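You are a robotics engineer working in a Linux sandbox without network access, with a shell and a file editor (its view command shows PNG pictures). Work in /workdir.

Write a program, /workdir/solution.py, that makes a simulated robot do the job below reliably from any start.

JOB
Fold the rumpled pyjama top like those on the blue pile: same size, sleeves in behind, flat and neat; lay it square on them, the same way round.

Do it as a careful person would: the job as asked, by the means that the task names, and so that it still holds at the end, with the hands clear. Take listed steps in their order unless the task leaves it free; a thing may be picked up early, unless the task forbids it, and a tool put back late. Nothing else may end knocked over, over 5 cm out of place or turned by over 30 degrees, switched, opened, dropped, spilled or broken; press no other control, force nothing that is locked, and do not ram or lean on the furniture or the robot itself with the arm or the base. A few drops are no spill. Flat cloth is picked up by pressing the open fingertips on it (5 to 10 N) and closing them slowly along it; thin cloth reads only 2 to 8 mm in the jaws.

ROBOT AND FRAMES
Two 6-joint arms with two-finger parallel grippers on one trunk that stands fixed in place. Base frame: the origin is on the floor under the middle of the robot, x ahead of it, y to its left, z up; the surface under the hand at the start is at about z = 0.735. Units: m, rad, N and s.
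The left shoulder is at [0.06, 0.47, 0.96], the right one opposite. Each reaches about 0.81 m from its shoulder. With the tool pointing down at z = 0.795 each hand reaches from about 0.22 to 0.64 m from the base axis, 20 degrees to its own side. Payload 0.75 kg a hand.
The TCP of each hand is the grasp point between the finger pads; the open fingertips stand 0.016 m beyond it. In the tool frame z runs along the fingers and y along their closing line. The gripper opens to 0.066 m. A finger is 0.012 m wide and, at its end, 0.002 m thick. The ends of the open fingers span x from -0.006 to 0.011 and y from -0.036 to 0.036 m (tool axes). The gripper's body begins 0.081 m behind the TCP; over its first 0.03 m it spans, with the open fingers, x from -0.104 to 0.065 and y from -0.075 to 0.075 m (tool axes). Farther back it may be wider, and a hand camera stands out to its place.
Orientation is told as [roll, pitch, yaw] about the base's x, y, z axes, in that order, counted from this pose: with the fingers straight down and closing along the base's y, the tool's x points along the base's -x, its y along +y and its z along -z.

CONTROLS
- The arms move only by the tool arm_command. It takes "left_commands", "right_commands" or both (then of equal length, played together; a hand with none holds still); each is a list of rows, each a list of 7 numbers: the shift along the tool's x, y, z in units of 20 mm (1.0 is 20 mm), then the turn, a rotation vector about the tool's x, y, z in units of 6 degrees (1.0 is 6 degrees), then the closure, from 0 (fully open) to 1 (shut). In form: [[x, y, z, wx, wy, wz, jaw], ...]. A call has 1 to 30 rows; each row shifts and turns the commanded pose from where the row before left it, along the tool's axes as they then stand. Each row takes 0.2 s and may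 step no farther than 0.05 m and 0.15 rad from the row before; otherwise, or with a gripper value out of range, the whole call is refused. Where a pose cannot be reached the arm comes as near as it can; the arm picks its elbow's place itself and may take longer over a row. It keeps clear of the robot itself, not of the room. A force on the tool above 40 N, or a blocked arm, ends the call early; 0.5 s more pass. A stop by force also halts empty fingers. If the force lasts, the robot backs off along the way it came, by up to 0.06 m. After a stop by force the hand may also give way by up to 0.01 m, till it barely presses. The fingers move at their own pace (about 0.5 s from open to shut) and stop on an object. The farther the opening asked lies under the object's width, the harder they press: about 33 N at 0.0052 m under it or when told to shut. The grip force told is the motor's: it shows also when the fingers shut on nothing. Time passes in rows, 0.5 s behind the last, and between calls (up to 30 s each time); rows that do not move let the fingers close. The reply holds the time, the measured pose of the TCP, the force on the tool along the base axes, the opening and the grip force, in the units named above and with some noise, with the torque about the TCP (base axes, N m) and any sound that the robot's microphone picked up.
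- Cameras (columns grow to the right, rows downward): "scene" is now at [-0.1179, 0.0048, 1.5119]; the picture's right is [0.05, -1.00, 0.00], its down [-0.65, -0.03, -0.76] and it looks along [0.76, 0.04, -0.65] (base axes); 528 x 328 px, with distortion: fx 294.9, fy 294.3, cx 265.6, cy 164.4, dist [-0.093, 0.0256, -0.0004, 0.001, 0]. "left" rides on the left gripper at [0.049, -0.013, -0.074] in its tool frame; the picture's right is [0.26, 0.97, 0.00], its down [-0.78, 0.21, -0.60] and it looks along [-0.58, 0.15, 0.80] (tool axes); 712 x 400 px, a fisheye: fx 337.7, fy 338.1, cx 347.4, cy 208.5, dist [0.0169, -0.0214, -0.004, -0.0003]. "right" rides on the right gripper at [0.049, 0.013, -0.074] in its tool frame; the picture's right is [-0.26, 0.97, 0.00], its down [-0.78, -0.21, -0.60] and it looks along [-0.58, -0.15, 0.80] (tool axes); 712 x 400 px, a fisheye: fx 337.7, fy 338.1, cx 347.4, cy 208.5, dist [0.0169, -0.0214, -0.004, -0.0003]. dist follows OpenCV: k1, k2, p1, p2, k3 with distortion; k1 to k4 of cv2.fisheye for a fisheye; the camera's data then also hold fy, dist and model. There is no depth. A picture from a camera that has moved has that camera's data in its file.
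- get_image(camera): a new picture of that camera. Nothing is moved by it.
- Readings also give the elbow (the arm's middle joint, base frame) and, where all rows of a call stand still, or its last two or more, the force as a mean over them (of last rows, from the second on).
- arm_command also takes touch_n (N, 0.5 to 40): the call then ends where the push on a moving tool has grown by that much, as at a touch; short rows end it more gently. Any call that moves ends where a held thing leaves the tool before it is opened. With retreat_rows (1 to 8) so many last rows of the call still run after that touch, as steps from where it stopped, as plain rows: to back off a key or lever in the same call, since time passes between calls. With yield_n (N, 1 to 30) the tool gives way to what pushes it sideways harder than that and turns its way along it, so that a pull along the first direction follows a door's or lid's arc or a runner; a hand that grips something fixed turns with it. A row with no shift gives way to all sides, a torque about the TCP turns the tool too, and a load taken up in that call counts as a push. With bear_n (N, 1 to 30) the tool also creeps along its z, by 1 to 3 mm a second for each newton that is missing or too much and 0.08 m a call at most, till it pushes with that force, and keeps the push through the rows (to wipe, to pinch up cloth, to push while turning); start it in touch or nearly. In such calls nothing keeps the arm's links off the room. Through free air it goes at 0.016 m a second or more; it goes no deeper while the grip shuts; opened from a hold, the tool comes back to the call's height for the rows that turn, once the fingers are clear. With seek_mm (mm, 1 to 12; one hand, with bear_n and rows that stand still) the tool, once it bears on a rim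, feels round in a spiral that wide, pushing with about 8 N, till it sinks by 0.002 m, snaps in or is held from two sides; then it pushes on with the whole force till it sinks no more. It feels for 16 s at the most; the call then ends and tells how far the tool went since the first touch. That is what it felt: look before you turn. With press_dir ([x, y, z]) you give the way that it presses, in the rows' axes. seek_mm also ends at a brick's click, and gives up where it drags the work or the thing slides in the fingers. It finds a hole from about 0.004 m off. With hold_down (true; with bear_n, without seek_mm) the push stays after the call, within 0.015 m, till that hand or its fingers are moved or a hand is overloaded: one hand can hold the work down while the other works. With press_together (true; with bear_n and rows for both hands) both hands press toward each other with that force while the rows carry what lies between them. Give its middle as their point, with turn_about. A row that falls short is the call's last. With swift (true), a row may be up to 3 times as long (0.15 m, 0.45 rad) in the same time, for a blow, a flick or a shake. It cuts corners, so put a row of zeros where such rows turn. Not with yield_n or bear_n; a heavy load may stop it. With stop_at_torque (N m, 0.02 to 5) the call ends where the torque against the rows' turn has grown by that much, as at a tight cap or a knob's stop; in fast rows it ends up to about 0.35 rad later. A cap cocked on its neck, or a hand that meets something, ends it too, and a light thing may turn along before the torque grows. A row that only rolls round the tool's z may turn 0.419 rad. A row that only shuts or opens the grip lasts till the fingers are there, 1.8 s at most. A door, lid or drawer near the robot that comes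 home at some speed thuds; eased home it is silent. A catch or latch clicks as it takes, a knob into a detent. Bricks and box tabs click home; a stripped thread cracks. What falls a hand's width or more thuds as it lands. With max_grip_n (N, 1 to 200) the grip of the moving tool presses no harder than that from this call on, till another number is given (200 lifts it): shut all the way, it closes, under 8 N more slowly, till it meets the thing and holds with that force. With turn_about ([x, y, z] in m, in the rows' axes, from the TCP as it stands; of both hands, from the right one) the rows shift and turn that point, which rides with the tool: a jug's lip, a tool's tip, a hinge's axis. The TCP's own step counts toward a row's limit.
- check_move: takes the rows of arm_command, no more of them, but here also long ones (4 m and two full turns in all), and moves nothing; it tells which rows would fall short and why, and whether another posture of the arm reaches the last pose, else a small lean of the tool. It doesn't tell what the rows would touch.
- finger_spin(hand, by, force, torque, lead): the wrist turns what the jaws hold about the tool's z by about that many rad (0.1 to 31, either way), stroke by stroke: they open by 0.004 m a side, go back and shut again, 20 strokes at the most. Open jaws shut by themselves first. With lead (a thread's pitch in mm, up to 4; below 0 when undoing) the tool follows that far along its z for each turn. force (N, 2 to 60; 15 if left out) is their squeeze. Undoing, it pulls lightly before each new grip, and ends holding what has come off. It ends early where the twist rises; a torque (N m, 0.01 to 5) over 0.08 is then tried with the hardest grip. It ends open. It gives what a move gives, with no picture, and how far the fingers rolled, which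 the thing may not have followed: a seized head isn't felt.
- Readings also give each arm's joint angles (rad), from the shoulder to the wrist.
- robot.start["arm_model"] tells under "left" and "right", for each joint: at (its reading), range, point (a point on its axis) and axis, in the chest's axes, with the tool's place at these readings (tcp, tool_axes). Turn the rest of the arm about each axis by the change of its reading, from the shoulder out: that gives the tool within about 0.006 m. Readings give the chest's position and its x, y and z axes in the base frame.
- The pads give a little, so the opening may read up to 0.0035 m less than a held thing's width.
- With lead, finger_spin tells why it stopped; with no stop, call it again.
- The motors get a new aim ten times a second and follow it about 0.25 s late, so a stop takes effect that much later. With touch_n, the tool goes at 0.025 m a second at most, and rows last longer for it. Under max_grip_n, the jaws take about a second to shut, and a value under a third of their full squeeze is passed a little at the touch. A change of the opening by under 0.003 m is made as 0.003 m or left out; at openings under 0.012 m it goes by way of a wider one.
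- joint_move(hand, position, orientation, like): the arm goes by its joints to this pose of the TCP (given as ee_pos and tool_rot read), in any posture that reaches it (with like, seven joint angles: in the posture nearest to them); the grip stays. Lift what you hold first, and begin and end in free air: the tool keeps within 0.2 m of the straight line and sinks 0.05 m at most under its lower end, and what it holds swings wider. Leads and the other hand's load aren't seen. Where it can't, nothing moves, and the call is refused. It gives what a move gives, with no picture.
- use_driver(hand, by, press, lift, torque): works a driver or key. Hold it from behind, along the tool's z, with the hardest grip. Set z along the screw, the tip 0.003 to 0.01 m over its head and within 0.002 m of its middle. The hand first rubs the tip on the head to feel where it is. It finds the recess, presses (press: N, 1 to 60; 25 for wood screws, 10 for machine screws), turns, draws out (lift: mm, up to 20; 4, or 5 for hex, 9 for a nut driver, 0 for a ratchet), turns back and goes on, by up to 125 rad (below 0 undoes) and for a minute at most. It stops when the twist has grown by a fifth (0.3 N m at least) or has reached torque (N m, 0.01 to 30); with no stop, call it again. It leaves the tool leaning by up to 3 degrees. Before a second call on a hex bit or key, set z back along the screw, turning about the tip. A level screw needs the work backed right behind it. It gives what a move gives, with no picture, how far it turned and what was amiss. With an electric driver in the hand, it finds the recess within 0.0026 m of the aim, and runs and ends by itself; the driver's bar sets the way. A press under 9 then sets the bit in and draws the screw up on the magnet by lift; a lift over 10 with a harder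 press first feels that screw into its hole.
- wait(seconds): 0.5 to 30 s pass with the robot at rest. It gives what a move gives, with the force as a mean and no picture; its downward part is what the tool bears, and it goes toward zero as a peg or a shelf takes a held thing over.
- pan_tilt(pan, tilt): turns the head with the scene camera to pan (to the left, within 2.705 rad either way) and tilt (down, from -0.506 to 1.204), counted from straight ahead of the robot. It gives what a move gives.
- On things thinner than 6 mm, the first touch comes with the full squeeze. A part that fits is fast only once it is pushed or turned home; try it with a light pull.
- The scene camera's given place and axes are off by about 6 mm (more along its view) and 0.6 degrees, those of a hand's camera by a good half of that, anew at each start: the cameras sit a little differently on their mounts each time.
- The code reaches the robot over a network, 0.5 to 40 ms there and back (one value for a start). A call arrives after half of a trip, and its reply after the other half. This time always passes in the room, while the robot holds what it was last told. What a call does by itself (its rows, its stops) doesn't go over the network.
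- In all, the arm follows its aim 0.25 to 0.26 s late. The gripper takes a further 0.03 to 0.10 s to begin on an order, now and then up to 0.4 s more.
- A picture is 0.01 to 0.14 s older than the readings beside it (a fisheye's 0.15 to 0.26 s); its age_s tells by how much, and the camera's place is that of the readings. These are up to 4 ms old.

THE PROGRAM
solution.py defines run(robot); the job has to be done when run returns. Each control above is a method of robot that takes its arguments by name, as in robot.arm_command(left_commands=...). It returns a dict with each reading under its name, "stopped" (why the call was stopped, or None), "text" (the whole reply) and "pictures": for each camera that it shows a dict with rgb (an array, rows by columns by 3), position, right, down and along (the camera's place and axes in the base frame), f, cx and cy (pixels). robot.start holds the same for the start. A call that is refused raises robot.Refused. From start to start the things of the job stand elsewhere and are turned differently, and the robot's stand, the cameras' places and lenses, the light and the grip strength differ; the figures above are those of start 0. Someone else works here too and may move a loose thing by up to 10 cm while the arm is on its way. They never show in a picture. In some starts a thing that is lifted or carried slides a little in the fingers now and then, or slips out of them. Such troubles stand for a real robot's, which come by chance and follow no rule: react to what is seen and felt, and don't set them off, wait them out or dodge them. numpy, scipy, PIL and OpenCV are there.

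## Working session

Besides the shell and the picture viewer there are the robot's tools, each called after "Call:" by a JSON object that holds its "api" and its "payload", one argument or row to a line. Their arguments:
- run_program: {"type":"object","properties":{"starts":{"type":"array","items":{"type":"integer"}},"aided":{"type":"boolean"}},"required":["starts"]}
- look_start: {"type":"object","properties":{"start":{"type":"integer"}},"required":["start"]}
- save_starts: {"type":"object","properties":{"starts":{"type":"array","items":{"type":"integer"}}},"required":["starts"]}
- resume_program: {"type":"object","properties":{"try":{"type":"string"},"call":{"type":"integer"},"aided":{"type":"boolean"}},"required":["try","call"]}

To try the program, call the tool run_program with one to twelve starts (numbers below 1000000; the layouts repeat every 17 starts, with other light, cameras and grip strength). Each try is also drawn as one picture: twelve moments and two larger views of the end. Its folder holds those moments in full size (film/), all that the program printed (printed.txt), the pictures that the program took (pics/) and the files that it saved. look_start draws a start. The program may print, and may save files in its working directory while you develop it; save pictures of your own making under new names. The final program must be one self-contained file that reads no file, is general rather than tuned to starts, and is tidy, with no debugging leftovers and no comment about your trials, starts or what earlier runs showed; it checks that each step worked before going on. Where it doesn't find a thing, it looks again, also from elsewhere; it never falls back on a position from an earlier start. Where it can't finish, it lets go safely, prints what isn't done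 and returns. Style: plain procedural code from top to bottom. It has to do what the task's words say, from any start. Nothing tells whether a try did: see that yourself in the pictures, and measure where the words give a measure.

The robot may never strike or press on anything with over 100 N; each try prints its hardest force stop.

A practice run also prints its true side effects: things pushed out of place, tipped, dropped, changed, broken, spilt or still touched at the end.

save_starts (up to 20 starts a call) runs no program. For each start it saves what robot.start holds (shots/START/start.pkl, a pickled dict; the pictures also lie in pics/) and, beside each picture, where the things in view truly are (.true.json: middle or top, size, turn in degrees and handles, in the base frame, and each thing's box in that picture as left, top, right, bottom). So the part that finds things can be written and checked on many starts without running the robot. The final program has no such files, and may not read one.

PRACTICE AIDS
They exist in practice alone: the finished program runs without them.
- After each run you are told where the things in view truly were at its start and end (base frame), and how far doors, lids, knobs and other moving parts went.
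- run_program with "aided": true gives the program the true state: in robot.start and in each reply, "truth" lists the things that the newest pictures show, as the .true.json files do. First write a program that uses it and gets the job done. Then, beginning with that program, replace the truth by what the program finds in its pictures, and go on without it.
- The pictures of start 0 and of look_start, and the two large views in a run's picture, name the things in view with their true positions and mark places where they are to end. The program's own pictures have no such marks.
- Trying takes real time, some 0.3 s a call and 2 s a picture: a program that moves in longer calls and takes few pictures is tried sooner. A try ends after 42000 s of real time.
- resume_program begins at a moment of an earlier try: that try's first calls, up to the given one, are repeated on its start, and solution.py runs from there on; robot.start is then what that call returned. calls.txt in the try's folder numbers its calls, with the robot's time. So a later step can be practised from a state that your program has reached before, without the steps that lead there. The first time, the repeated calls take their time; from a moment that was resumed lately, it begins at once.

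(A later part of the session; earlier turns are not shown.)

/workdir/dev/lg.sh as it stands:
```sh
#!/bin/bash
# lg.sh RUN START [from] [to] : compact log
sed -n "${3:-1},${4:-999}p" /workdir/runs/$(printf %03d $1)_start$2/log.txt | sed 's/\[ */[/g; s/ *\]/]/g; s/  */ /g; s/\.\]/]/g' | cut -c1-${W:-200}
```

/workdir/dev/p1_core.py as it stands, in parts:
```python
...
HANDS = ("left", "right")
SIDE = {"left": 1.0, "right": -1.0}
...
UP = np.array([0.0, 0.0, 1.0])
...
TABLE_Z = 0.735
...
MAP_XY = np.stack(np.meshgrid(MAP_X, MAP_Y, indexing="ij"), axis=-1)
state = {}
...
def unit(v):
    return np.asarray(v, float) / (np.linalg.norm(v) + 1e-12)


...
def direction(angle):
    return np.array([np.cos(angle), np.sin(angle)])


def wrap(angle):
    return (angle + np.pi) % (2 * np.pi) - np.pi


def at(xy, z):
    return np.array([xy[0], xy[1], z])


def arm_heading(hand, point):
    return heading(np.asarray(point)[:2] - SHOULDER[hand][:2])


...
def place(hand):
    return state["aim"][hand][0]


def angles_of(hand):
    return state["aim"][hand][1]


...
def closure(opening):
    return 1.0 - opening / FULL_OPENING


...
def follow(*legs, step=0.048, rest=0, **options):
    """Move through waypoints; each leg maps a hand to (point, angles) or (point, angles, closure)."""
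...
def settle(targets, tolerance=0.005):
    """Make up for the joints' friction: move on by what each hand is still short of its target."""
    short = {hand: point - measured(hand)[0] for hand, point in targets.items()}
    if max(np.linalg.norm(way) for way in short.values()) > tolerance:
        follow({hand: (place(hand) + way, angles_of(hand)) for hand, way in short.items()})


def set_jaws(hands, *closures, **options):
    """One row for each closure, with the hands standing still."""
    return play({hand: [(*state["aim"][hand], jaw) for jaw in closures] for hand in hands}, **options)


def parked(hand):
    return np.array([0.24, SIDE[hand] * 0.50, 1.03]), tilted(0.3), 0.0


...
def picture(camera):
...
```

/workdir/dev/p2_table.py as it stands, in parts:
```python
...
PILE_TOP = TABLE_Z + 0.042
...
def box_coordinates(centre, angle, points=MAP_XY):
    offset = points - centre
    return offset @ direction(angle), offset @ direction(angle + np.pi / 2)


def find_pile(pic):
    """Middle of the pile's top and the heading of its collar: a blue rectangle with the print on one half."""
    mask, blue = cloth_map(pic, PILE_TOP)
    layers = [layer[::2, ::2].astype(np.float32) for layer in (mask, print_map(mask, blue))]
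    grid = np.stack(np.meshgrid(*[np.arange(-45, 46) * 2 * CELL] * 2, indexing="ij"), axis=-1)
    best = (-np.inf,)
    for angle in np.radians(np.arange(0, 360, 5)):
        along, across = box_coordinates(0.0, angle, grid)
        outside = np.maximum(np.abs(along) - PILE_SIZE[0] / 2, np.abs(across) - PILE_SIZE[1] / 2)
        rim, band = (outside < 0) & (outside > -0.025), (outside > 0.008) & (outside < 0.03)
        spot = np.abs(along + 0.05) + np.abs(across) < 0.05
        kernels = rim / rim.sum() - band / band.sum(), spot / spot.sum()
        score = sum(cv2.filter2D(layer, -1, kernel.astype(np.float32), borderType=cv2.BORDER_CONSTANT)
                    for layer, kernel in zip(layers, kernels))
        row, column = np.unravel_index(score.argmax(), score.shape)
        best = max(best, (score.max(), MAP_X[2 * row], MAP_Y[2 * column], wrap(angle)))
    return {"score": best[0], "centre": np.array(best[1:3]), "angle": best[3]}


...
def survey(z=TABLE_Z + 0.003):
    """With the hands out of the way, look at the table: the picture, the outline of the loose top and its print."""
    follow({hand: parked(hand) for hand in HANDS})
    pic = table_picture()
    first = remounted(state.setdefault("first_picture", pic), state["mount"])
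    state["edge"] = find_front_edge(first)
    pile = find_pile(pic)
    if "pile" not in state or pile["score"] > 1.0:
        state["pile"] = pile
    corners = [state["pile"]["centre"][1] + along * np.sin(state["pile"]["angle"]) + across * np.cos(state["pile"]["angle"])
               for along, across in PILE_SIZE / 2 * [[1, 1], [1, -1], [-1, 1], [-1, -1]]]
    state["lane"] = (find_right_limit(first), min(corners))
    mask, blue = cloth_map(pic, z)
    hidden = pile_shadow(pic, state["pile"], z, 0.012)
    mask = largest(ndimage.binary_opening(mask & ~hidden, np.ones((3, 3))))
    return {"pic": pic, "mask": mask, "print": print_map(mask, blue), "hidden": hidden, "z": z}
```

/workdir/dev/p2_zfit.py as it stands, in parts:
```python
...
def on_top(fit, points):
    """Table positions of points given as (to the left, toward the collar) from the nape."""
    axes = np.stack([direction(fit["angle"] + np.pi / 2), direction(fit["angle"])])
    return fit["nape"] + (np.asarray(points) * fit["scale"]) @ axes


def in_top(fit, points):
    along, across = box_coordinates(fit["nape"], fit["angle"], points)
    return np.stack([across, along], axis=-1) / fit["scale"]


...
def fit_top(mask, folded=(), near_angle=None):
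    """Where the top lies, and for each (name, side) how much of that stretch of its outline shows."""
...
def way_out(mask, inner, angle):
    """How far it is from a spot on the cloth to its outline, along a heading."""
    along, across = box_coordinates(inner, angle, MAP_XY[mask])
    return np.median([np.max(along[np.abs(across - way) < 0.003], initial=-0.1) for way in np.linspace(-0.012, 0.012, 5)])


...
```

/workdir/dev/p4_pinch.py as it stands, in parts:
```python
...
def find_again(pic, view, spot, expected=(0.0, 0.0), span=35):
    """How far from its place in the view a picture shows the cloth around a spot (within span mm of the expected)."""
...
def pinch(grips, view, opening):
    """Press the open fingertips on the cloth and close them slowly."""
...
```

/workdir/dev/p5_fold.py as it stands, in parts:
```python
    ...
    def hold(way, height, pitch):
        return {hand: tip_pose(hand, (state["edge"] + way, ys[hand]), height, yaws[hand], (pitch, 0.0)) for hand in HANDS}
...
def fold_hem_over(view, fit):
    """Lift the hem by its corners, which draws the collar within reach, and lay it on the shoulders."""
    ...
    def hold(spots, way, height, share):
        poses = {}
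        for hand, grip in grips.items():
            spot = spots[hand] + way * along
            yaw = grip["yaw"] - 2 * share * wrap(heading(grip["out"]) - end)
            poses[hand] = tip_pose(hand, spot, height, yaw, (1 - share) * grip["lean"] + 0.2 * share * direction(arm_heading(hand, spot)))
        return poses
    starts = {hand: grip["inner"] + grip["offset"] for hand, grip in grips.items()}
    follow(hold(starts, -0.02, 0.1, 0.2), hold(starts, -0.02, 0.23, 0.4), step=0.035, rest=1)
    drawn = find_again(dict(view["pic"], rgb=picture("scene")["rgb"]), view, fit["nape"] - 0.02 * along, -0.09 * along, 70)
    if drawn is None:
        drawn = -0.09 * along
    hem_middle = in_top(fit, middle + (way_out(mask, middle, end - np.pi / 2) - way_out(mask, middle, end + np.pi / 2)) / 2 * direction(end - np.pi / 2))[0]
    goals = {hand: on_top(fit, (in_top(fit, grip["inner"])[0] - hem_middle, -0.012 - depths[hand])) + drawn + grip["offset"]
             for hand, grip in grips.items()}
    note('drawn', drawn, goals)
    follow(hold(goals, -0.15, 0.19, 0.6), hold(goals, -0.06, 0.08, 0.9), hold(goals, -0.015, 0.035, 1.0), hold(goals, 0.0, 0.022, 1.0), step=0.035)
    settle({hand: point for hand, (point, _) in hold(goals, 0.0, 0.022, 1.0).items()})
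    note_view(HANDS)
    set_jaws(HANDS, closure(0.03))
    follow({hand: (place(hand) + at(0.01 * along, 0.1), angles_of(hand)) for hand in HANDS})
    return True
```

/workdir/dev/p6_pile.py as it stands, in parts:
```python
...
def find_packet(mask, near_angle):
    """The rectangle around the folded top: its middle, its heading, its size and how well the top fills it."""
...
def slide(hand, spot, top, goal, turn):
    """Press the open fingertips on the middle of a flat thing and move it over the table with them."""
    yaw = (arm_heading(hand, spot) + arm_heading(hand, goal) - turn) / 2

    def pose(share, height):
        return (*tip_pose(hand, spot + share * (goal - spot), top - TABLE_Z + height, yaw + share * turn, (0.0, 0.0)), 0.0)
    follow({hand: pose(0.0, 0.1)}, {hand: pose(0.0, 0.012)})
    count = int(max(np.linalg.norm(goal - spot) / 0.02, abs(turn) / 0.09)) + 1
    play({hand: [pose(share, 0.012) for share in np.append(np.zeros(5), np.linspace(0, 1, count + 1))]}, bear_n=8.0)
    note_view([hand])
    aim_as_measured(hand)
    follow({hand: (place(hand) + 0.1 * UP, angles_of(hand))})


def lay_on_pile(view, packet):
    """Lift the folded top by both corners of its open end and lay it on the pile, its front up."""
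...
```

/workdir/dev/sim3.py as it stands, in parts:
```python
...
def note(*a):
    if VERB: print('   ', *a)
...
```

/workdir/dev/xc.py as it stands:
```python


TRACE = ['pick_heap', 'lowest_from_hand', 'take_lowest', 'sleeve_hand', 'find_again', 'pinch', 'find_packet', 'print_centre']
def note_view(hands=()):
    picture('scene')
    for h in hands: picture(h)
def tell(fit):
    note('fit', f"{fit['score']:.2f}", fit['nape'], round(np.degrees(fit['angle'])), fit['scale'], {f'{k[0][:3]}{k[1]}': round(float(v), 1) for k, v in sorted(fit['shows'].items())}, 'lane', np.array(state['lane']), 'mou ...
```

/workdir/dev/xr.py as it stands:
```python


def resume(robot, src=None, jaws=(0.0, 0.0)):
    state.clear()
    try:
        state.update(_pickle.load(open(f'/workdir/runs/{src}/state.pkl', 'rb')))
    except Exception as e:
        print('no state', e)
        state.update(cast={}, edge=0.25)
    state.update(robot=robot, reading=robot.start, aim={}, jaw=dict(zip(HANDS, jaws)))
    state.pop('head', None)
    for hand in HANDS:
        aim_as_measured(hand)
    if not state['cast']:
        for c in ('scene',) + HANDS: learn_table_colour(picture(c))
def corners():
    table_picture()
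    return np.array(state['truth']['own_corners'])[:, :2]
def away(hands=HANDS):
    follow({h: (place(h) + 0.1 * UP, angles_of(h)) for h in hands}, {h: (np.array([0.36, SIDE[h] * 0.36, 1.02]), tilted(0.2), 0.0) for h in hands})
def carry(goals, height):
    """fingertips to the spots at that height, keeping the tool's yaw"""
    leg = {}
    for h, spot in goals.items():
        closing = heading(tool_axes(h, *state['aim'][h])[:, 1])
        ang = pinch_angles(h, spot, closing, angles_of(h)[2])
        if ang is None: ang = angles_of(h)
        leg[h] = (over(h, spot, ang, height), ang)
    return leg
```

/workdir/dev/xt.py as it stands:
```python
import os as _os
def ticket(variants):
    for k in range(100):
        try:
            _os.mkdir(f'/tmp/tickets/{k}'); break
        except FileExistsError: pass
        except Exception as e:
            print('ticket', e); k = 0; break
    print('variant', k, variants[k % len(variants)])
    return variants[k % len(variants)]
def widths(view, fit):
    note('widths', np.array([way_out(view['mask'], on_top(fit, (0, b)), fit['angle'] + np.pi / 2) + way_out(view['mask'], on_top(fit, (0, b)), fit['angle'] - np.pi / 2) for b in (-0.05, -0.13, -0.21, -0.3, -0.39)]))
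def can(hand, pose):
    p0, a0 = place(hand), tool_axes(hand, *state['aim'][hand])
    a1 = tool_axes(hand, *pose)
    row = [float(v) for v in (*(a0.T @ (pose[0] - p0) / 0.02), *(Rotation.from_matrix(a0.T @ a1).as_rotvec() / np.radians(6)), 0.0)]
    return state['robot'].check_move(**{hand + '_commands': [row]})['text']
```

```bash
cd /workdir/dev; cat > rl.sh <<'E'
#!/bin/bash
# rl.sh RUN START [from] [to]: compact log without hand pictures
W=400 ./lg.sh $1 $2 $3 $4 | grep -v -E "pic \['[0-9]+_(left|right)|radius|grips" | sed -E 's/q4=[-.0-9]*//g; s/< pinch.*->/pinch/; s/< find_again.*->/off/; s/ F\[[^]]*\]//g; s/^ *([0-9.]+) [0-9]+/\1/; s/np.float64//g; s/\. / /g; s/\x27//g' | grep -v -E "l\[0.2[2-4][0-9]* 0.[45][09].*r\[0.2" | cut -c1-${W:-190}
E
chmod +x rl.sh; ./rl.sh 24 10; ls ../runs/024_start10/pics/*.png | xargs -n1 basename | tr '\n' ' '
```

```text
105.8 #3 pic [082_scene] [[0.327, 0.164, 0.742], [0.531, 0.162, 0.737], [0.604, -0.174, 0.741], [0.432, -0.176, 0.743]] [0.373, -0.259, 0.737] 0.76 pile (0.478, 0.344, 0.766, 31.0) (0.484, 0
105.8 fit 0.89 [0.384 -0.254] -91 [1.019 0.984] {hem-1: 1.0, hem1: 1.0, nec-1: 1.0, nec1: 0.9, sho-1: 1.0, sho1: 1.0, sid-1: 1.0, sid1: 1.0, sle1: 0.5} lane [-0.272 0.193] mount [-0.005 -0.0
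105.8 widths [0.266 0.304 0.25 0.256 0.26]
110.7 #4 17 l[0.533 0.134 0.812] e[-2 -2 16] w50.0  r[0.604 -0.162 0.808] e[4 4 12] w49.8 
110.7 off [-0.005 0]
110.7 off [-0.001 0.001]
112.0 #7 3 l[0.534 0.133 0.77] e[-2 -5 18] w50.0  r[0.597 -0.165 0.77] e[5 6 14] w49.8 
114.7 #8 11 l[0.536 0.133 0.753] e[-0 -5 1] w2.5  r[0.598 -0.159 0.756] e[6 11 -1] w2.9 
114.7 pinch True
118.3 #9 15 l[0.425 0.134 0.761] e[-1 0 -6] w2.5  r[0.386 -0.143 0.769] e[7 8 2] w2.7 
119.3 #10 1 l[0.424 0.134 0.76] e[-4 1 -12] w2.5  r[0.377 -0.153 0.76] e[6 6 -6] w2.8 
119.3 #11 pic [092_scene] [[0.339, 0.171, 0.741], [0.432, 0.161, 0.754], [0.371, -0.152, 0.749], [0.448, -0.172, 0.74]] [0.39, -0.256, 0.737] 0.52 pile (0.478, 0.344, 0.766, 31.0) (0.484, 0.
121.6 #14 1 l[0.425 0.134 0.763] e[-2 0 -9] w45.2  r[0.378 -0.152 0.763] e[7 7 -2] w45.3 
122.7 #15 3 l[0.404 0.137 0.856] e[-3 4 -16] w46.2  r[0.355 -0.156 0.853] e[4 3 -13] w46.4 
126.2 #17 pic [099_scene] [[0.332, 0.173, 0.741], [0.417, 0.16, 0.753], [0.358, -0.145, 0.756], [0.433, -0.17, 0.741]] [0.374, -0.254, 0.737] 0.53 pile (0.478, 0.344, 0.766, 31.0) (0.484, 0.
126.2 fit 0.97 [0.381 -0.25] -91 [0.998 0.997] {hem-1: 1.0, hem1: 1.0, nec-1: 1.0, nec1: 1.0, sho-1: 1.0, sho1: 1.0, sid-1: 1.0, sid1: 1.0} lane [-0.272 0.197] mount [-0.005 -0.009 -0.005 0.
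126.2 widths [0.182 0.184 0.19 0.19 0.184]
131.3 #18 19 l[0.458 0.151 0.797] e[-1 -2 1] w51.2  r[0.31 0.157 0.794] e[3 4 -1] w51.4 
131.3 off [-0.001 0.01]
131.3 off [-0.008 -0.008]
132.4 #21 2 l[0.458 0.16 0.767] e[-1 -5 0] w51.2  r[0.301 0.141 0.756] e[5 0 -13] w51.4 
133.2 #22 1 l[0.457 0.165 0.763] e[-2 -3 -4] w51.2  r[0.298 0.142 0.757] e[4 -2 -11] w51.4 
136.4 #23 11 l[0.454 0.16 0.753] e[-5 -8 -14] w8.1  r[0.303 0.157 0.751] e[10 13 -17] w6.5 
136.4 pinch True
138.8 #24 9 l[0.446 0.166 0.958] e[-11 7 -23] w3.8  r[0.325 0.151 0.944] e[6 6 -35] w3.5 
138.8 #25 pic [108_scene] [[0.349, 0.172, 0.936], [0.404, 0.161, 0.964], [0.363, -0.013, 0.756], [0.441, -0.039, 0.741]] [0.383, -0.124, 0.737] 0.38 pile (0.478, 0.344, 0.766, 31.0) (0.484, 
138.8 off [0.01 0.127]
138.8 drawn [0.01 0.127] {left: array([0.461, -0.065]), right: array([0.327, -0.089])}
141.8 #26 12 l[0.454 -0.06 0.785] e[-5 -0 12] w3.7  r[0.324 -0.075 0.759] e[-3 19 -13] w3.5 
142.6 #27 1 l[0.454 -0.059 0.765] e[-11 -0 5] w3.7  r[0.336 -0.101 0.769] e[6 11 -16] w3.4 
142.6 #28 pic [111_scene] [[0.355, -0.09, 0.744], [0.419, -0.076, 0.777], [0.365, -0.042, 0.757], [0.445, -0.062, 0.738]] [0.39, -0.146, 0.737] 0.29 pile (0.478, 0.344, 0.766, 31.0) (0.484, 
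144.2 #31 1 l[0.453 -0.06 0.765] e[-11 -1 5] w29.3  r[0.336 -0.103 0.768] e[6 9 -17] w30.4 
145.3 #32 3 l[0.454 -0.061 0.834] e[-10 8 -26] w29.7  r[0.334 -0.114 0.865] e[4 8 -21] w30.4 
148.6 #34 pic [117_scene] [[0.351, -0.087, 0.746], [0.421, -0.104, 0.76], [0.36, -0.037, 0.757], [0.444, -0.052, 0.74]] [0.393, -0.141, 0.737] 0.29 pile (0.478, 0.344, 0.766, 31.0) (0.484, 0
148.6 < find_packet (<(380, 581)>, -1.592) -> {centre:[0.391 -0.03], angle:-1.557, size:[0.221 0.189], fill:0.974}
153.2 #35 17 r[0.398 -0.016 0.773] e[7 12 0] w66.0 
158.5 #36 24 r[0.416 -0.105 0.76] e[10 25 -13] w65.4 
158.5 #37 pic [121_scene] [[0.333, -0.057, 0.746], [0.321, -0.127, 0.757], [0.385, -0.06, 0.742], [0.374, -0.147, 0.74]] [0.283, -0.104, 0.737] 0.29 pile (0.478, 0.344, 0.766, 31.0) (0.484, 
159.7 #39 3 r[0.407 -0.117 0.825] e[-9 -12 -35] w66.0 
162.3 #40 10 r[0.237 -0.497 1.028] e[-3 3 -2] w66.0 
164.7 #41 9 l[0.464 0.331 0.807] e[-7 -0 2] w65.6 
169.0 #42 19 l[0.377 0.093 0.786] e[-3 4 -19] w66.0 
169.0 #43 pic [128_scene] [[0.329, -0.061, 0.747], [0.313, -0.132, 0.756], [0.381, -0.068, 0.751], [0.366, -0.155, 0.74]] [0.278, -0.105, 0.737] 0.3 pile (0.4, 0.098, 0.762, 9.0) (0.411, 0.1
170.1 #45 3 l[0.37 0.093 0.857] e[-7 1 -29] w65.6 
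172.8 #47 pic [132_scene] [[0.329, -0.061, 0.747], [0.313, -0.132, 0.756], [0.381, -0.068, 0.751], [0.366, -0.155, 0.74]] [0.278, -0.105, 0.737] 0.3 pile
172.8 {score: np.float32(1.1427225), centre: array([0.468, 0.332]), angle: (0.5235987755982987)}
172.8 < find_packet (<(380, 581)>, 3.142) -> {centre:[0.399 0.002], angle:3.107, size:[0.231 0.378], fill:0.938}
177.1 #48 15 l[0.302 0.161 0.792] e[-2 -5 -4] w56.6  r[0.295 -0.177 0.79] e[1 -10 -6] w56.0 
177.1 off [-0.024 0.018]
177.1 off [0.003 -0.006]
178.3 #51 2 l[0.291 0.172 0.783] e[9 -17 6] w57.7  r[0.291 -0.175 0.771] e[-5 -13 -7] w56.0 
179.0 #52 1 l[0.28 0.183 0.783] e[8 -18 6] w57.6  r[0.296 -0.172 0.771] e[-6 -12 -7] w56.0 
181.9 #53 12 l[0.271 0.188 0.782] e[-0 -13 6] w0.0  r[0.3 -0.17 0.754] e[-1 -10 -25] w4.4 
181.9 pinch False
183.0 #54 1 l[0.271 0.19 0.784] e[-0 -12 9] w45.5  r[0.3 -0.17 0.754] e[-2 -10 8] w45.8 
184.2 #55 3 l[0.265 0.201 0.882] e[-6 -0 -12] w45.9  r[0.297 -0.172 0.855] e[-4 -12 -11] w46.1 
187.1 #57 pic [143_scene] [[0.325, -0.062, 0.747], [0.313, -0.131, 0.746], [0.379, -0.067, 0.751], [0.368, -0.155, 0.74]] [0.277, -0.109, 0.737] 0.3 pile
189.4 #58 9 l[0.469 0.325 0.818] e[-1 -6 3] w63.8 
191.3 #59 7 l[0.469 0.325 0.792] e[-2 -6 -23] w63.8 
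191.3 #60 pic [146_scene] [[0.325, -0.062, 0.747], [0.313, -0.131, 0.746], [0.379, -0.067, 0.751], [0.368, -0.155, 0.74]] [0.277, -0.109, 0.737] 0.3 pile (0.38, 0.138, 0.745, 6.0) (0.368, 0.
192.5 #62 3 l[0.462 0.327 0.87] e[-7 2 -22] w63.8 
194.4 #64 pic [150_scene] [[0.325, -0.062, 0.747], [0.313, -0.131, 0.746], [0.379, -0.067, 0.751], [0.368, -0.155, 0.74]] [0.277, -0.109, 0.737] 0.3 pile
082_scene.png 084_right.png 085_left.png 092_scene.png 093_left.png 094_right.png 099_scene.png 101_left.png 102_right.png 108_scene.png 111_scene.png 112_left.png 113_right.png 117_scene.png 121_scene.png 122_right.png 128_scene.png 129_left.png 132_scene.png 134_left.png 135_right.png 143_scene.png 146_scene.png 147_left.png 150_scene.png 
```

```bash
cd /workdir/dev; python3 two.py 24:10:93,94,99,112,113,117,121,122,128,129,132,143
```

```text
(744, 1600, 3)
```

View /workdir/pics/a.png

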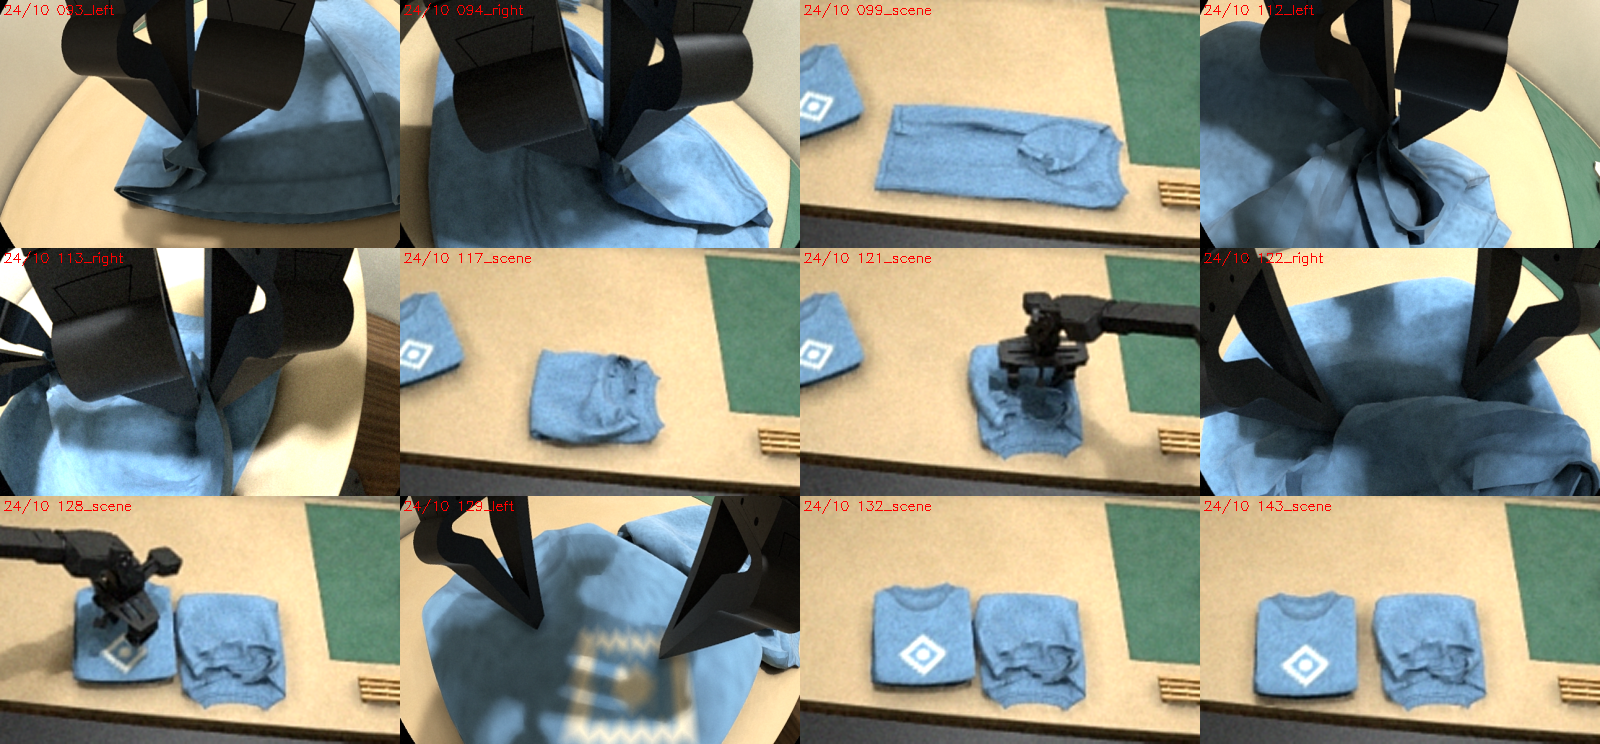

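```bash
cd /workdir/dev; python3 - <<'E'
s=open('p5_fold.py').read()
a=s.index('    follow(hold(starts, -0.02, 0.1'); b=s.index('    settle({hand: point for hand, (point, _) in hold(goals')
s=s[:a]+'''    follow(hold(starts, -0.02, 0.1, 0.2), hold(starts, -0.02, 0.225, 0.4), hold(starts, 0.11, 0.14, 0.6), step=0.035, rest=1)
    drawn = find_again(dict(view["pic"], rgb=picture("scene")["rgb"]), view, fit["nape"] - 0.02 * along, -0.1 * along, 70)
    if drawn is None:
        drawn = -0.1 * along
    hem_middle = in_top(fit, middle + (way_out(mask, middle, end - np.pi / 2) - way_out(mask, middle, end + np.pi / 2)) / 2 * direction(end - np.pi / 2))[0]
    offset = np.mean([grip["offset"] for grip in grips.values()], axis=0)
    goals = {hand: on_top(fit, (in_top(fit, grip["inner"])[0] - hem_middle + 0.006 * SIDE[hand], -0.002 - depths[hand])) + drawn + offset
             for hand, grip in grips.items()}
    note('drawn', drawn, goals)
    follow(hold(goals, -0.06, 0.08, 0.9), hold(goals, -0.015, 0.04, 1.0), step=0.035)
    note_view(HANDS)
    follow(hold(goals, 0.0, 0.022, 1.0))
'''+s[b:]
open('p5_fold.py','w').write(s)
s=open('p2_table.py').read()
s=s.replace('''def find_pile(pic):
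    """Middle of the pile's top and the heading of its collar: a blue rectangle with the print on one half."""''','''def find_pile(pic, near=None):
    """Middle of the pile's top and the heading of its collar: a blue rectangle with the print on one half."""''')
s=s.replace('''    for angle in np.radians(np.arange(0, 360, 5)):
        along, across = box_coordinates(0.0, angle, grid)''','''    angles, allowed = np.radians(np.arange(0, 360, 5)), 1.0
    if near:
        angles = near["angle"] + np.radians(np.arange(-30, 31, 1.5))
        allowed = np.linalg.norm(MAP_XY[::2, ::2] - near["centre"], axis=-1) < 0.12
    for angle in angles:
        along, across = box_coordinates(0.0, angle, grid)''')
s=s.replace('''        score = sum(cv2.filter2D(layer, -1, kernel.astype(np.float32), borderType=cv2.BORDER_CONSTANT)
                    for layer''','''        score = allowed * sum(cv2.filter2D(layer, -1, kernel.astype(np.float32), borderType=cv2.BORDER_CONSTANT)
                              for layer''')
s=s.replace('''    pile = find_pile(pic)
    if "pile" not in state or pile["score"] > 1.0:''','''    pile = find_pile(pic, state.get("pile"))
    note('pile', pile)
    if "pile" not in state or pile["score"] > 0.8:''')
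open('p2_table.py','w').write(s)
s=open('p6_pile.py').read()
s=s.replace('''    yaw = (arm_heading(hand, spot) + arm_heading(hand, goal) - turn) / 2
''','''    goal, turn = goal + 0.012 * unit(goal - spot), turn + 0.1 * np.tanh(turn / 0.1)       # the hand and the thing lag behind
    yaw = (arm_heading(hand, spot) + arm_heading(hand, goal) - turn) / 2
''')
open('p6_pile.py','w').write(s)
E
cat > x9.py <<'E'
V = dict(hem=0.038, sleeve=0.032, depth=0.04, open=0.056)
def run(robot):
    resume(robot, '021_start10')
    view = survey()
    fit = fit_top(view['mask'], (1, -1), -np.pi / 2); tell(fit); widths(view, fit)
    fold_hem_over(view, fit)
    view = survey(TABLE_Z + 0.008)
    packet = find_packet(view['mask'], fit['angle'])
    home = dict(state['pile'])
    slide('right', packet['centre'], TABLE_Z + 0.01, np.array([state['edge'] + 0.165, -0.135]), wrap(np.pi - packet['angle']))
    follow({'right': parked('right')})
    goal = np.array([state['edge'] + 0.13, 0.1])
    slide('left', home['centre'], PILE_TOP, goal, -home['angle'])
    state['pile'] = dict(centre=goal, angle=0.0)
    view = survey(TABLE_Z + 0.008)
    packet = find_packet(view['mask'], np.pi)
    lay_on_pile(view, packet)
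    follow({h: parked(h) for h in HANDS}); picture('scene')
    slide('left', state['pile']['centre'], PILE_TOP + 0.01, home['centre'], home['angle'] - state['pile']['angle'])
    follow({h: parked(h) for h in HANDS}); picture('scene')
E
./build.sh xr.py xc.py xt.py x9.py; sed -n 72,78p ../runs/024_start10/calls.txt
```

```text
72 119.3 s get_image
73 121.6 s arm_command
74 122.7 s arm_command
75 126.2 s arm_command
76 126.2 s get_image
77 131.3 s arm_command
78 131.3 s get_image
```

Call:
{"api": "resume_program", "payload": {
  "try": "024_start10",
  "call": 75,
  "aided": true
}}

```text
start 10: the program ran to its end; ended at 211 s after 67 calls; force stops 0; side effects: none; picture: runs/025_start10/film.png
truly, at the start (base frame, m): rumpled pyjama top middle [0.475, -0.005, 0.757], its own corners (two of the hem, then the upper outer ends) [[0.427, -0.033, 0.738], [0.478, 0.001, 0.737], [0.514, -0.063, 0.736], [0.42, 0.105, 0.736]], the middle of its top edge [0.517, 0.035, 0.737], 22% lying open; folded pyjama top middle [0.478, 0.344, 0.766], turned -59.0 degrees; folded pyjama top middle [0.484, 0.349, 0.745], turned -61.0 degrees; slatted drainer middle [0.32, -0.355, 0.744], turned 0.0 degrees; pink soap middle [0.32, -0.47, 0.747], turned 0.0 degrees
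truly, at the end (base frame, m): rumpled pyjama top middle [0.443, 0.319, 0.79], its own corners (two of the hem, then the upper outer ends) [[0.507, 0.392, 0.784], [0.425, 0.405, 0.778], [0.452, 0.324, 0.778], [0.498, 0.289, 0.782]], the middle of its top edge [0.547, 0.386, 0.778], 28% lying open; pink soap middle [0.32, -0.47, 0.747], turned 0.0 degrees; soap dish middle [0.32, -0.595, 0.75], turned 0.0 degrees; slatted drainer middle [0.32, -0.355, 0.744], turned 0.0 degrees; soap lid middle [0.32, -0.72, 0.759], turned 0.0 degrees; folded pyjama top middle [0.475, 0.334, 0.766], turned -60.0 degrees; folded pyjama top middle [0.481, 0.34, 0.745], turned -63.0 degrees
```

```bash
cd /workdir/dev; ./rl.sh 25 10 | sed -E 's/\[\[.*\]\] (\[[^]]*\]) [0-9.]+/neck \1/'; ls ../runs/025_start10/pics/*.png | xargs -n1 basename | tr '\n' ' '
```

```text
128.0 #3 pic [102_scene] neck [0.374, -0.254, 0.737] pile (0.478, 0.344, 0.766, 31.0) (0.484, 0.3
128.0 pile {score: np.float32(1.1197057), centre: array([0.468, 0.332]), angle: (0.4974188368183836)}
128.0 fit 0.97 [0.381 -0.25] -91 [0.998 0.997] {hem-1: 1.0, hem1: 1.0, nec-1: 1.0, nec1: 1.0, sho-1: 1.0, sho1: 1.0, sid-1: 1.0, sid1: 1.0} lane [-0.272 0.194] mount [-0.005 -0.009 -0.004 0.
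128.0 widths [0.184 0.186 0.188 0.19 0.184]
133.0 #4 19 l[0.468 0.154 0.806] e[9 1 10] w51.2  r[0.314 0.149 0.799] e[7 -3 4] w51.4 
133.0 off [0 0.011]
133.0 off [-0.008 -0.008]
134.1 #7 2 l[0.46 0.165 0.769] e[10 2 11] w51.2  r[0.303 0.143 0.767] e[11 -5 4] w51.4 
134.9 #8 1 l[0.459 0.166 0.767] e[10 4 9] w51.2  r[0.298 0.144 0.764] e[10 -5 1] w51.4 
137.6 #9 11 l[0.455 0.163 0.754] e[6 0 -4] w3.1  r[0.304 0.149 0.751] e[16 -0 -11] w6.1 
137.6 pinch True
141.0 #10 14 l[0.455 0.035 0.883] e[-0 5 -8] w3.1  r[0.329 0.019 0.874] e[10 1 -16] w3.4 
141.0 #11 pic [111_scene] neck [0.374, -0.132, 0.737] pile (0.478, 0.344, 0.766, 31.0) (0.484, 0.
141.0 off [0.001 0.12]
141.0 drawn [0.001 0.12] {left: array([0.455, -0.09]), right: array([0.317, -0.097])}
143.0 #12 7 l[0.457 -0.061 0.787] e[3 9 -3] w3.0  r[0.324 -0.09 0.78] e[7 -4 -10] w3.4 
143.0 #13 pic [113_scene] neck [0.371, -0.138, 0.737] pile (0.478, 0.344, 0.766, 31.0) (0.484, 0
144.0 #16 1 l[0.454 -0.075 0.766] e[2 9 -6] w3.0  r[0.325 -0.104 0.768] e[8 -3 -5] w3.4 
144.8 #17 1 l[0.452 -0.083 0.769] e[1 9 -9] w3.0  r[0.318 -0.102 0.768] e[10 -4 -9] w3.4 
144.8 #18 pic [118_scene] neck [0.366, -0.149, 0.737] pile (0.478, 0.344, 0.766, 31.0) (0.484, 0
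146.6 #21 1 l[0.452 -0.083 0.769] e[1 10 -9] w30.0  r[0.317 -0.102 0.768] e[8 -4 -9] w30.4 
147.8 #22 3 l[0.45 -0.092 0.838] e[-1 11 -40] w30.0  r[0.314 -0.111 0.861] e[5 -2 -16] w30.4 
151.3 #24 pic [124_scene] neck [0.369, -0.148, 0.737] pile (0.478, 0.344, 0.766, 31.0) (0.484, 0.3
151.3 pile {score: np.float32(1.1249442), centre: array([0.468, 0.328]), angle: (0.4974188368183836)}
151.3 < find_packet (<(380, 581)>, -1.591) -> {centre:[0.383 -0.041], angle:-1.625, size:[0.215 0.192], fill:0.959}
155.7 #25 17 r[0.394 -0.038 0.777] e[11 1 4] w66.0 
161.0 #26 24 r[0.434 -0.134 0.76] e[15 12 -13] w65.5 
161.0 #27 pic [128_scene] neck [0.316, -0.104, 0.737] pile (0.478, 0.344, 0.766, 31.0) (0.484
162.2 #29 3 r[0.427 -0.147 0.826] e[-7 -13 -34] w66.0 
164.8 #30 10 r[0.237 -0.502 1.027] e[-3 -2 -3] w66.0 
167.1 #31 9 l[0.47 0.33 0.808] e[-1 3 3] w64.0 
171.4 #32 19 l[0.382 0.094 0.786] e[7 7 -19] w65.4 
171.4 #33 pic [135_scene] neck [0.314, -0.108, 0.737] pile (0.397, 0.105, 0.763, 1.0) (0.408, 
172.6 #35 3 l[0.371 0.097 0.853] e[-10 3 -33] w66.0 
175.3 #37 pic [139_scene] neck [0.314, -0.108, 0.737] pile
175.3 pile {score: np.float32(1.0860507), centre: array([0.376, 0.108]), angle: (0.0)}
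175.3 < find_packet (<(380, 581)>, 3.142) -> {centre:[0.428 -0.118], angle:3.037, size:[0.231 0.184], fill:0.965}
179.8 #38 17 l[0.331 -0.041 0.786] e[-8 -4 -10] w57.0  r[0.321 -0.183 0.793] e[-1 -7 -3] w57.0 
179.8 off [-0.003 0.011]
179.8 off [0.002 -0.006]
180.9 #41 2 l[0.328 -0.023 0.757] e[-15 -2 -25] w56.9  r[0.322 -0.182 0.771] e[-3 -8 -4] w57.0 
181.7 #42 1 l[0.336 -0.025 0.762] e[-14 -0 -20] w57.0  r[0.321 -0.183 0.769] e[-5 -9 -7] w57.0 
185.1 #43 12 l[0.341 -0.03 0.755] e[-9 -6 -27] w3.8  r[0.324 -0.182 0.754] e[-2 -7 -21] w6.3 
185.1 pinch True
185.1 #44 pic [147_scene] neck [0.317, -0.101, 0.75] pile (0.389, 0.108, 0.766, 0.0) (0.399, 0.1
187.7 #47 10 l[0.415 -0.038 0.996] e[-7 -9 -36] w3.2  r[0.404 -0.196 1.034] e[1 -6 -4] w3.8 
190.6 #48 12 l[0.264 0.184 1.035] e[-2 -9 -5] w3.3  r[0.278 0.026 1.034] e[5 -2 -5] w3.7 
190.6 #49 pic [152_scene] neck [0.254, 0.104, 1.026] pile (0.389, 0.108, 0.766, 0.0) (0.399, 0.111
194.1 #52 14 l[0.43 0.19 0.812] e[-12 -3 -1] w3.5  r[0.447 0.019 0.808] e[-1 -8 -4] w3.7 
194.8 #53 1 l[0.443 0.191 0.813] e[-11 -6 -1] w3.5  r[0.449 0.023 0.806] e[0 -12 -9] w3.7 
194.8 #54 pic [157_scene] neck [0.438, 0.107, 0.807] pile (0.389, 0.108, 0.766, 0.0) (0.399, 0.111,
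195.8 #57 1 l[0.445 0.192 0.813] e[-9 -5 -1] w30.5  r[0.45 0.022 0.805] e[1 -12 -11] w29.7 
196.9 #58 3 l[0.453 0.192 0.891] e[-11 -5 -23] w30.5  r[0.459 0.024 0.875] e[-0 -11 -41] w29.7 
200.3 #60 pic [163_scene] neck [0.473, 0.111, 0.778] pile
203.5 #61 13 l[0.373 0.098 0.82] e[-5 -8 5] w63.5 
207.8 #62 19 l[0.471 0.316 0.797] e[-4 -23 -18] w65.7 
207.8 #63 pic [166_scene] neck [0.552, 0.376, 0.778] pile (0.48, 0.325, 0.766, 30.0) (0.486, 0.331,
208.9 #65 3 l[0.464 0.329 0.872] e[-7 14 -25] w66.0 
210.9 #67 pic [170_scene] neck [0.547, 0.386, 0.778] pile (0.475, 0.334, 0.766, 30.0) (0.481, 0.3
102_scene.png 104_left.png 105_right.png 111_scene.png 113_scene.png 114_left.png 115_right.png 118_scene.png 119_left.png 120_right.png 124_scene.png 128_scene.png 129_right.png 135_scene.png 136_left.png 139_scene.png 141_left.png 142_right.png 147_scene.png 148_left.png 149_right.png 152_scene.png 153_left.png 154_right.png 157_scene.png 158_left.png 159_right.png 163_scene.png 166_scene.png 167_left.png 170_scene.png 
```

```bash
cd /workdir/dev; python3 two.py 25:10:113,114,124,139,141,142,148,149,152,153,154,157,158,159,163,167
```

```text
(992, 1600, 3)
```

View /workdir/pics/a.png

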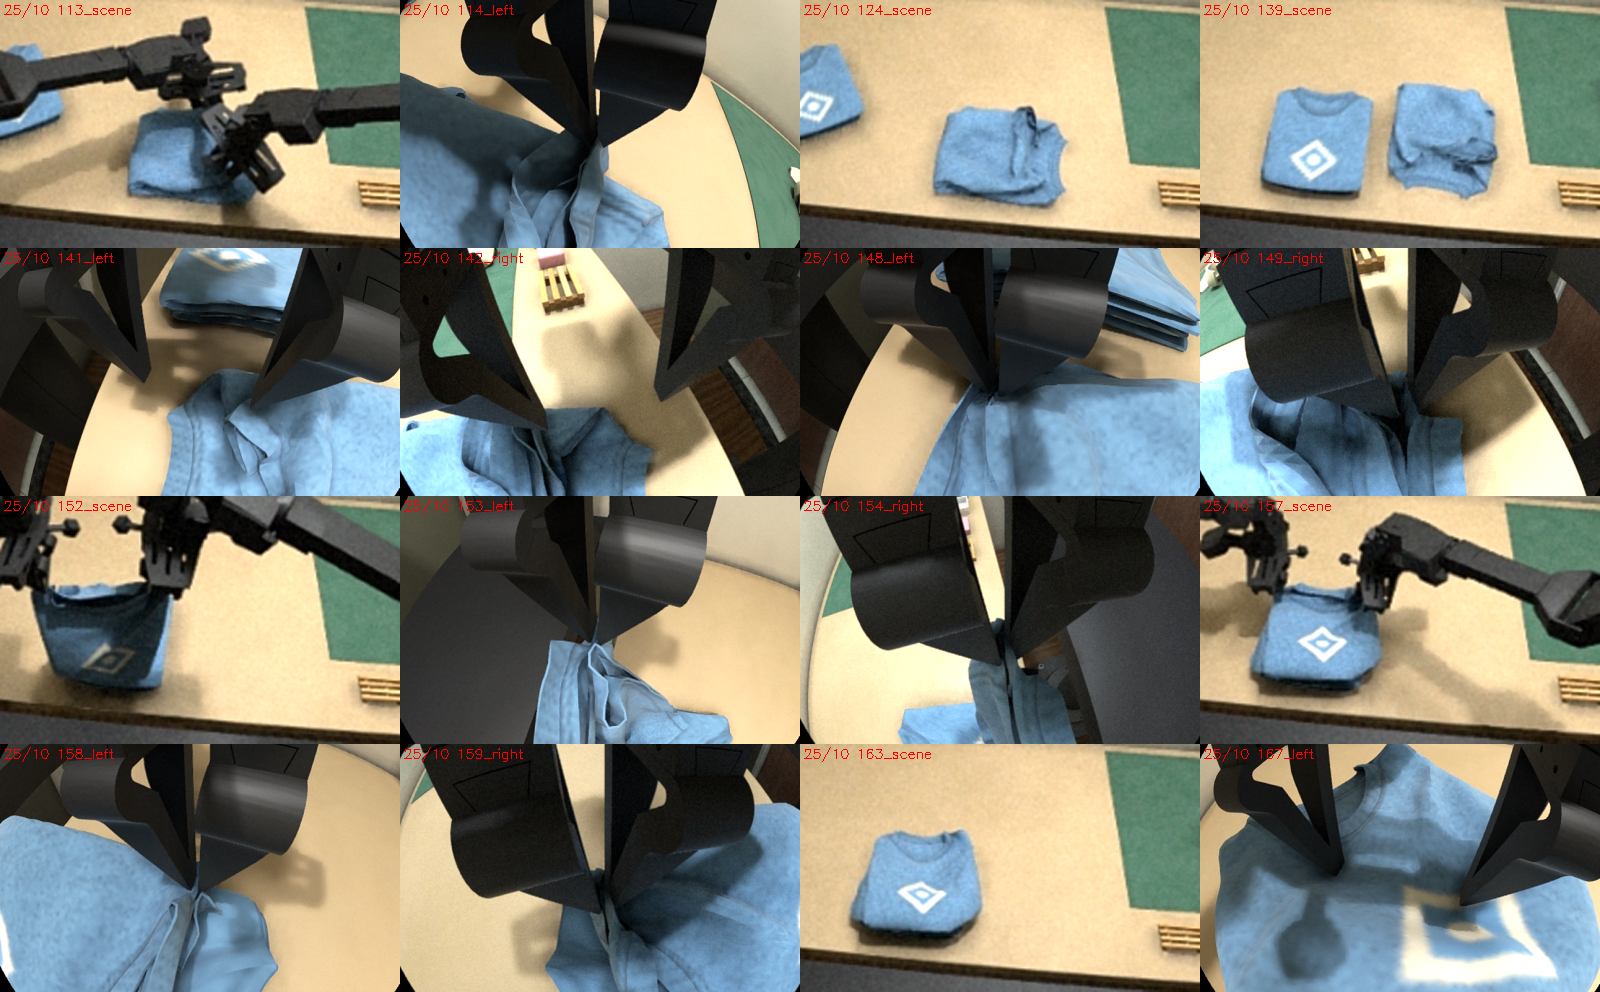

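View /workdir/runs/025_start10/film.png

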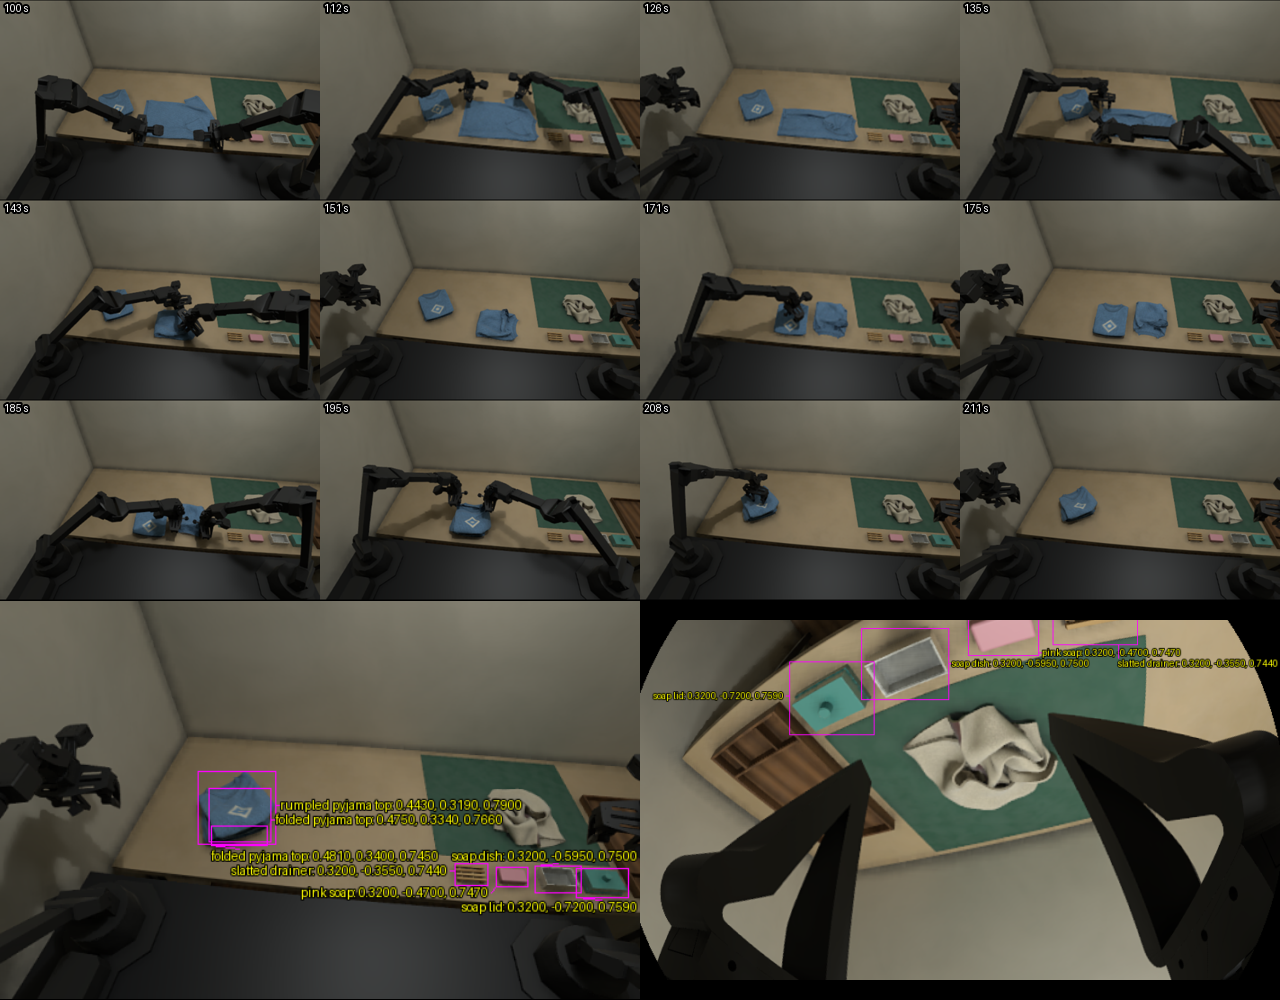

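```bash
cd /workdir/dev; python3 - <<'E'
s=open('p5_fold.py').read()
a=s.index("    note('drawn', drawn, goals)")
s=s[:a]+'''    note('drawn', drawn, goals)
    follow(hold(goals, -0.045, 0.09, 0.9), hold(goals, 0.0, 0.045, 1.0), hold(goals, 0.008, 0.024, 1.0), step=0.03)
    settle({hand: point for hand, (point, _) in hold(goals, 0.008, 0.024, 1.0).items()})
    note_view(HANDS)
    wipe_off({"left": along, "right": direction(fit["angle"] - 0.5)})
    return True
'''
open('p5_fold.py','w').write(s)
s=open('p4_pinch.py').read()
s+='''

def wipe_off(ways):
    """Loosen the grip and move on, so that the held ends slip out and are wiped flat; then rise."""
    set_jaws(ways, closure(0.014))
    follow({hand: (place(hand) + at(0.04 * way, 0.0), angles_of(hand)) for hand, way in ways.items()}, step=0.014)
    note_view(ways)
    follow({hand: (place(hand) + 0.1 * UP, angles_of(hand)) for hand in ways})
'''
open('p4_pinch.py','w').write(s)
s=open('p6_pile.py').read()
s=s.replace('''    set_jaws(HANDS, closure(0.03))
    follow({hand: (place(hand) + at(0.01 * ahead, 0.1), angles_of(hand)) for hand in HANDS})
''','''    wipe_off({hand: ahead for hand in HANDS})
''')
open('p6_pile.py','w').write(s)
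E
./build.sh xr.py xc.py xt.py x9.py
```

```text
(no output)
```

Call:
{"api": "resume_program", "payload": {
  "try": "024_start10",
  "call": 75,
  "aided": true
}}

```text
start 10: the program ran to its end; ended at 221 s after 69 calls; force stops 0; side effects: pj pile was pushed out of place; picture: runs/026_start10/film.png
truly, at the start (base frame, m): rumpled pyjama top middle [0.475, -0.005, 0.757], its own corners (two of the hem, then the upper outer ends) [[0.427, -0.033, 0.738], [0.478, 0.001, 0.737], [0.514, -0.063, 0.736], [0.42, 0.105, 0.736]], the middle of its top edge [0.517, 0.035, 0.737], 22% lying open; folded pyjama top middle [0.478, 0.344, 0.766], turned -59.0 degrees; folded pyjama top middle [0.484, 0.349, 0.745], turned -61.0 degrees; slatted drainer middle [0.32, -0.355, 0.744], turned 0.0 degrees; pink soap middle [0.32, -0.47, 0.747], turned 0.0 degrees
truly, at the end (base frame, m): rumpled pyjama top middle [0.495, 0.279, 0.788], its own corners (two of the hem, then the upper outer ends) [[0.589, 0.423, 0.743], [0.617, 0.275, 0.783], [0.494, 0.316, 0.782], [0.532, 0.255, 0.79]], the middle of its top edge [0.534, 0.234, 0.801], 30% lying open; pink soap middle [0.32, -0.47, 0.747], turned 0.0 degrees; soap dish middle [0.32, -0.595, 0.75], turned 0.0 degrees; slatted drainer middle [0.32, -0.355, 0.744], turned 0.0 degrees; soap lid middle [0.32, -0.72, 0.759], turned 0.0 degrees; folded pyjama top middle [0.49, 0.295, 0.766], turned -85.0 degrees; folded pyjama top middle [0.503, 0.303, 0.745], turned -88.0 degrees
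```

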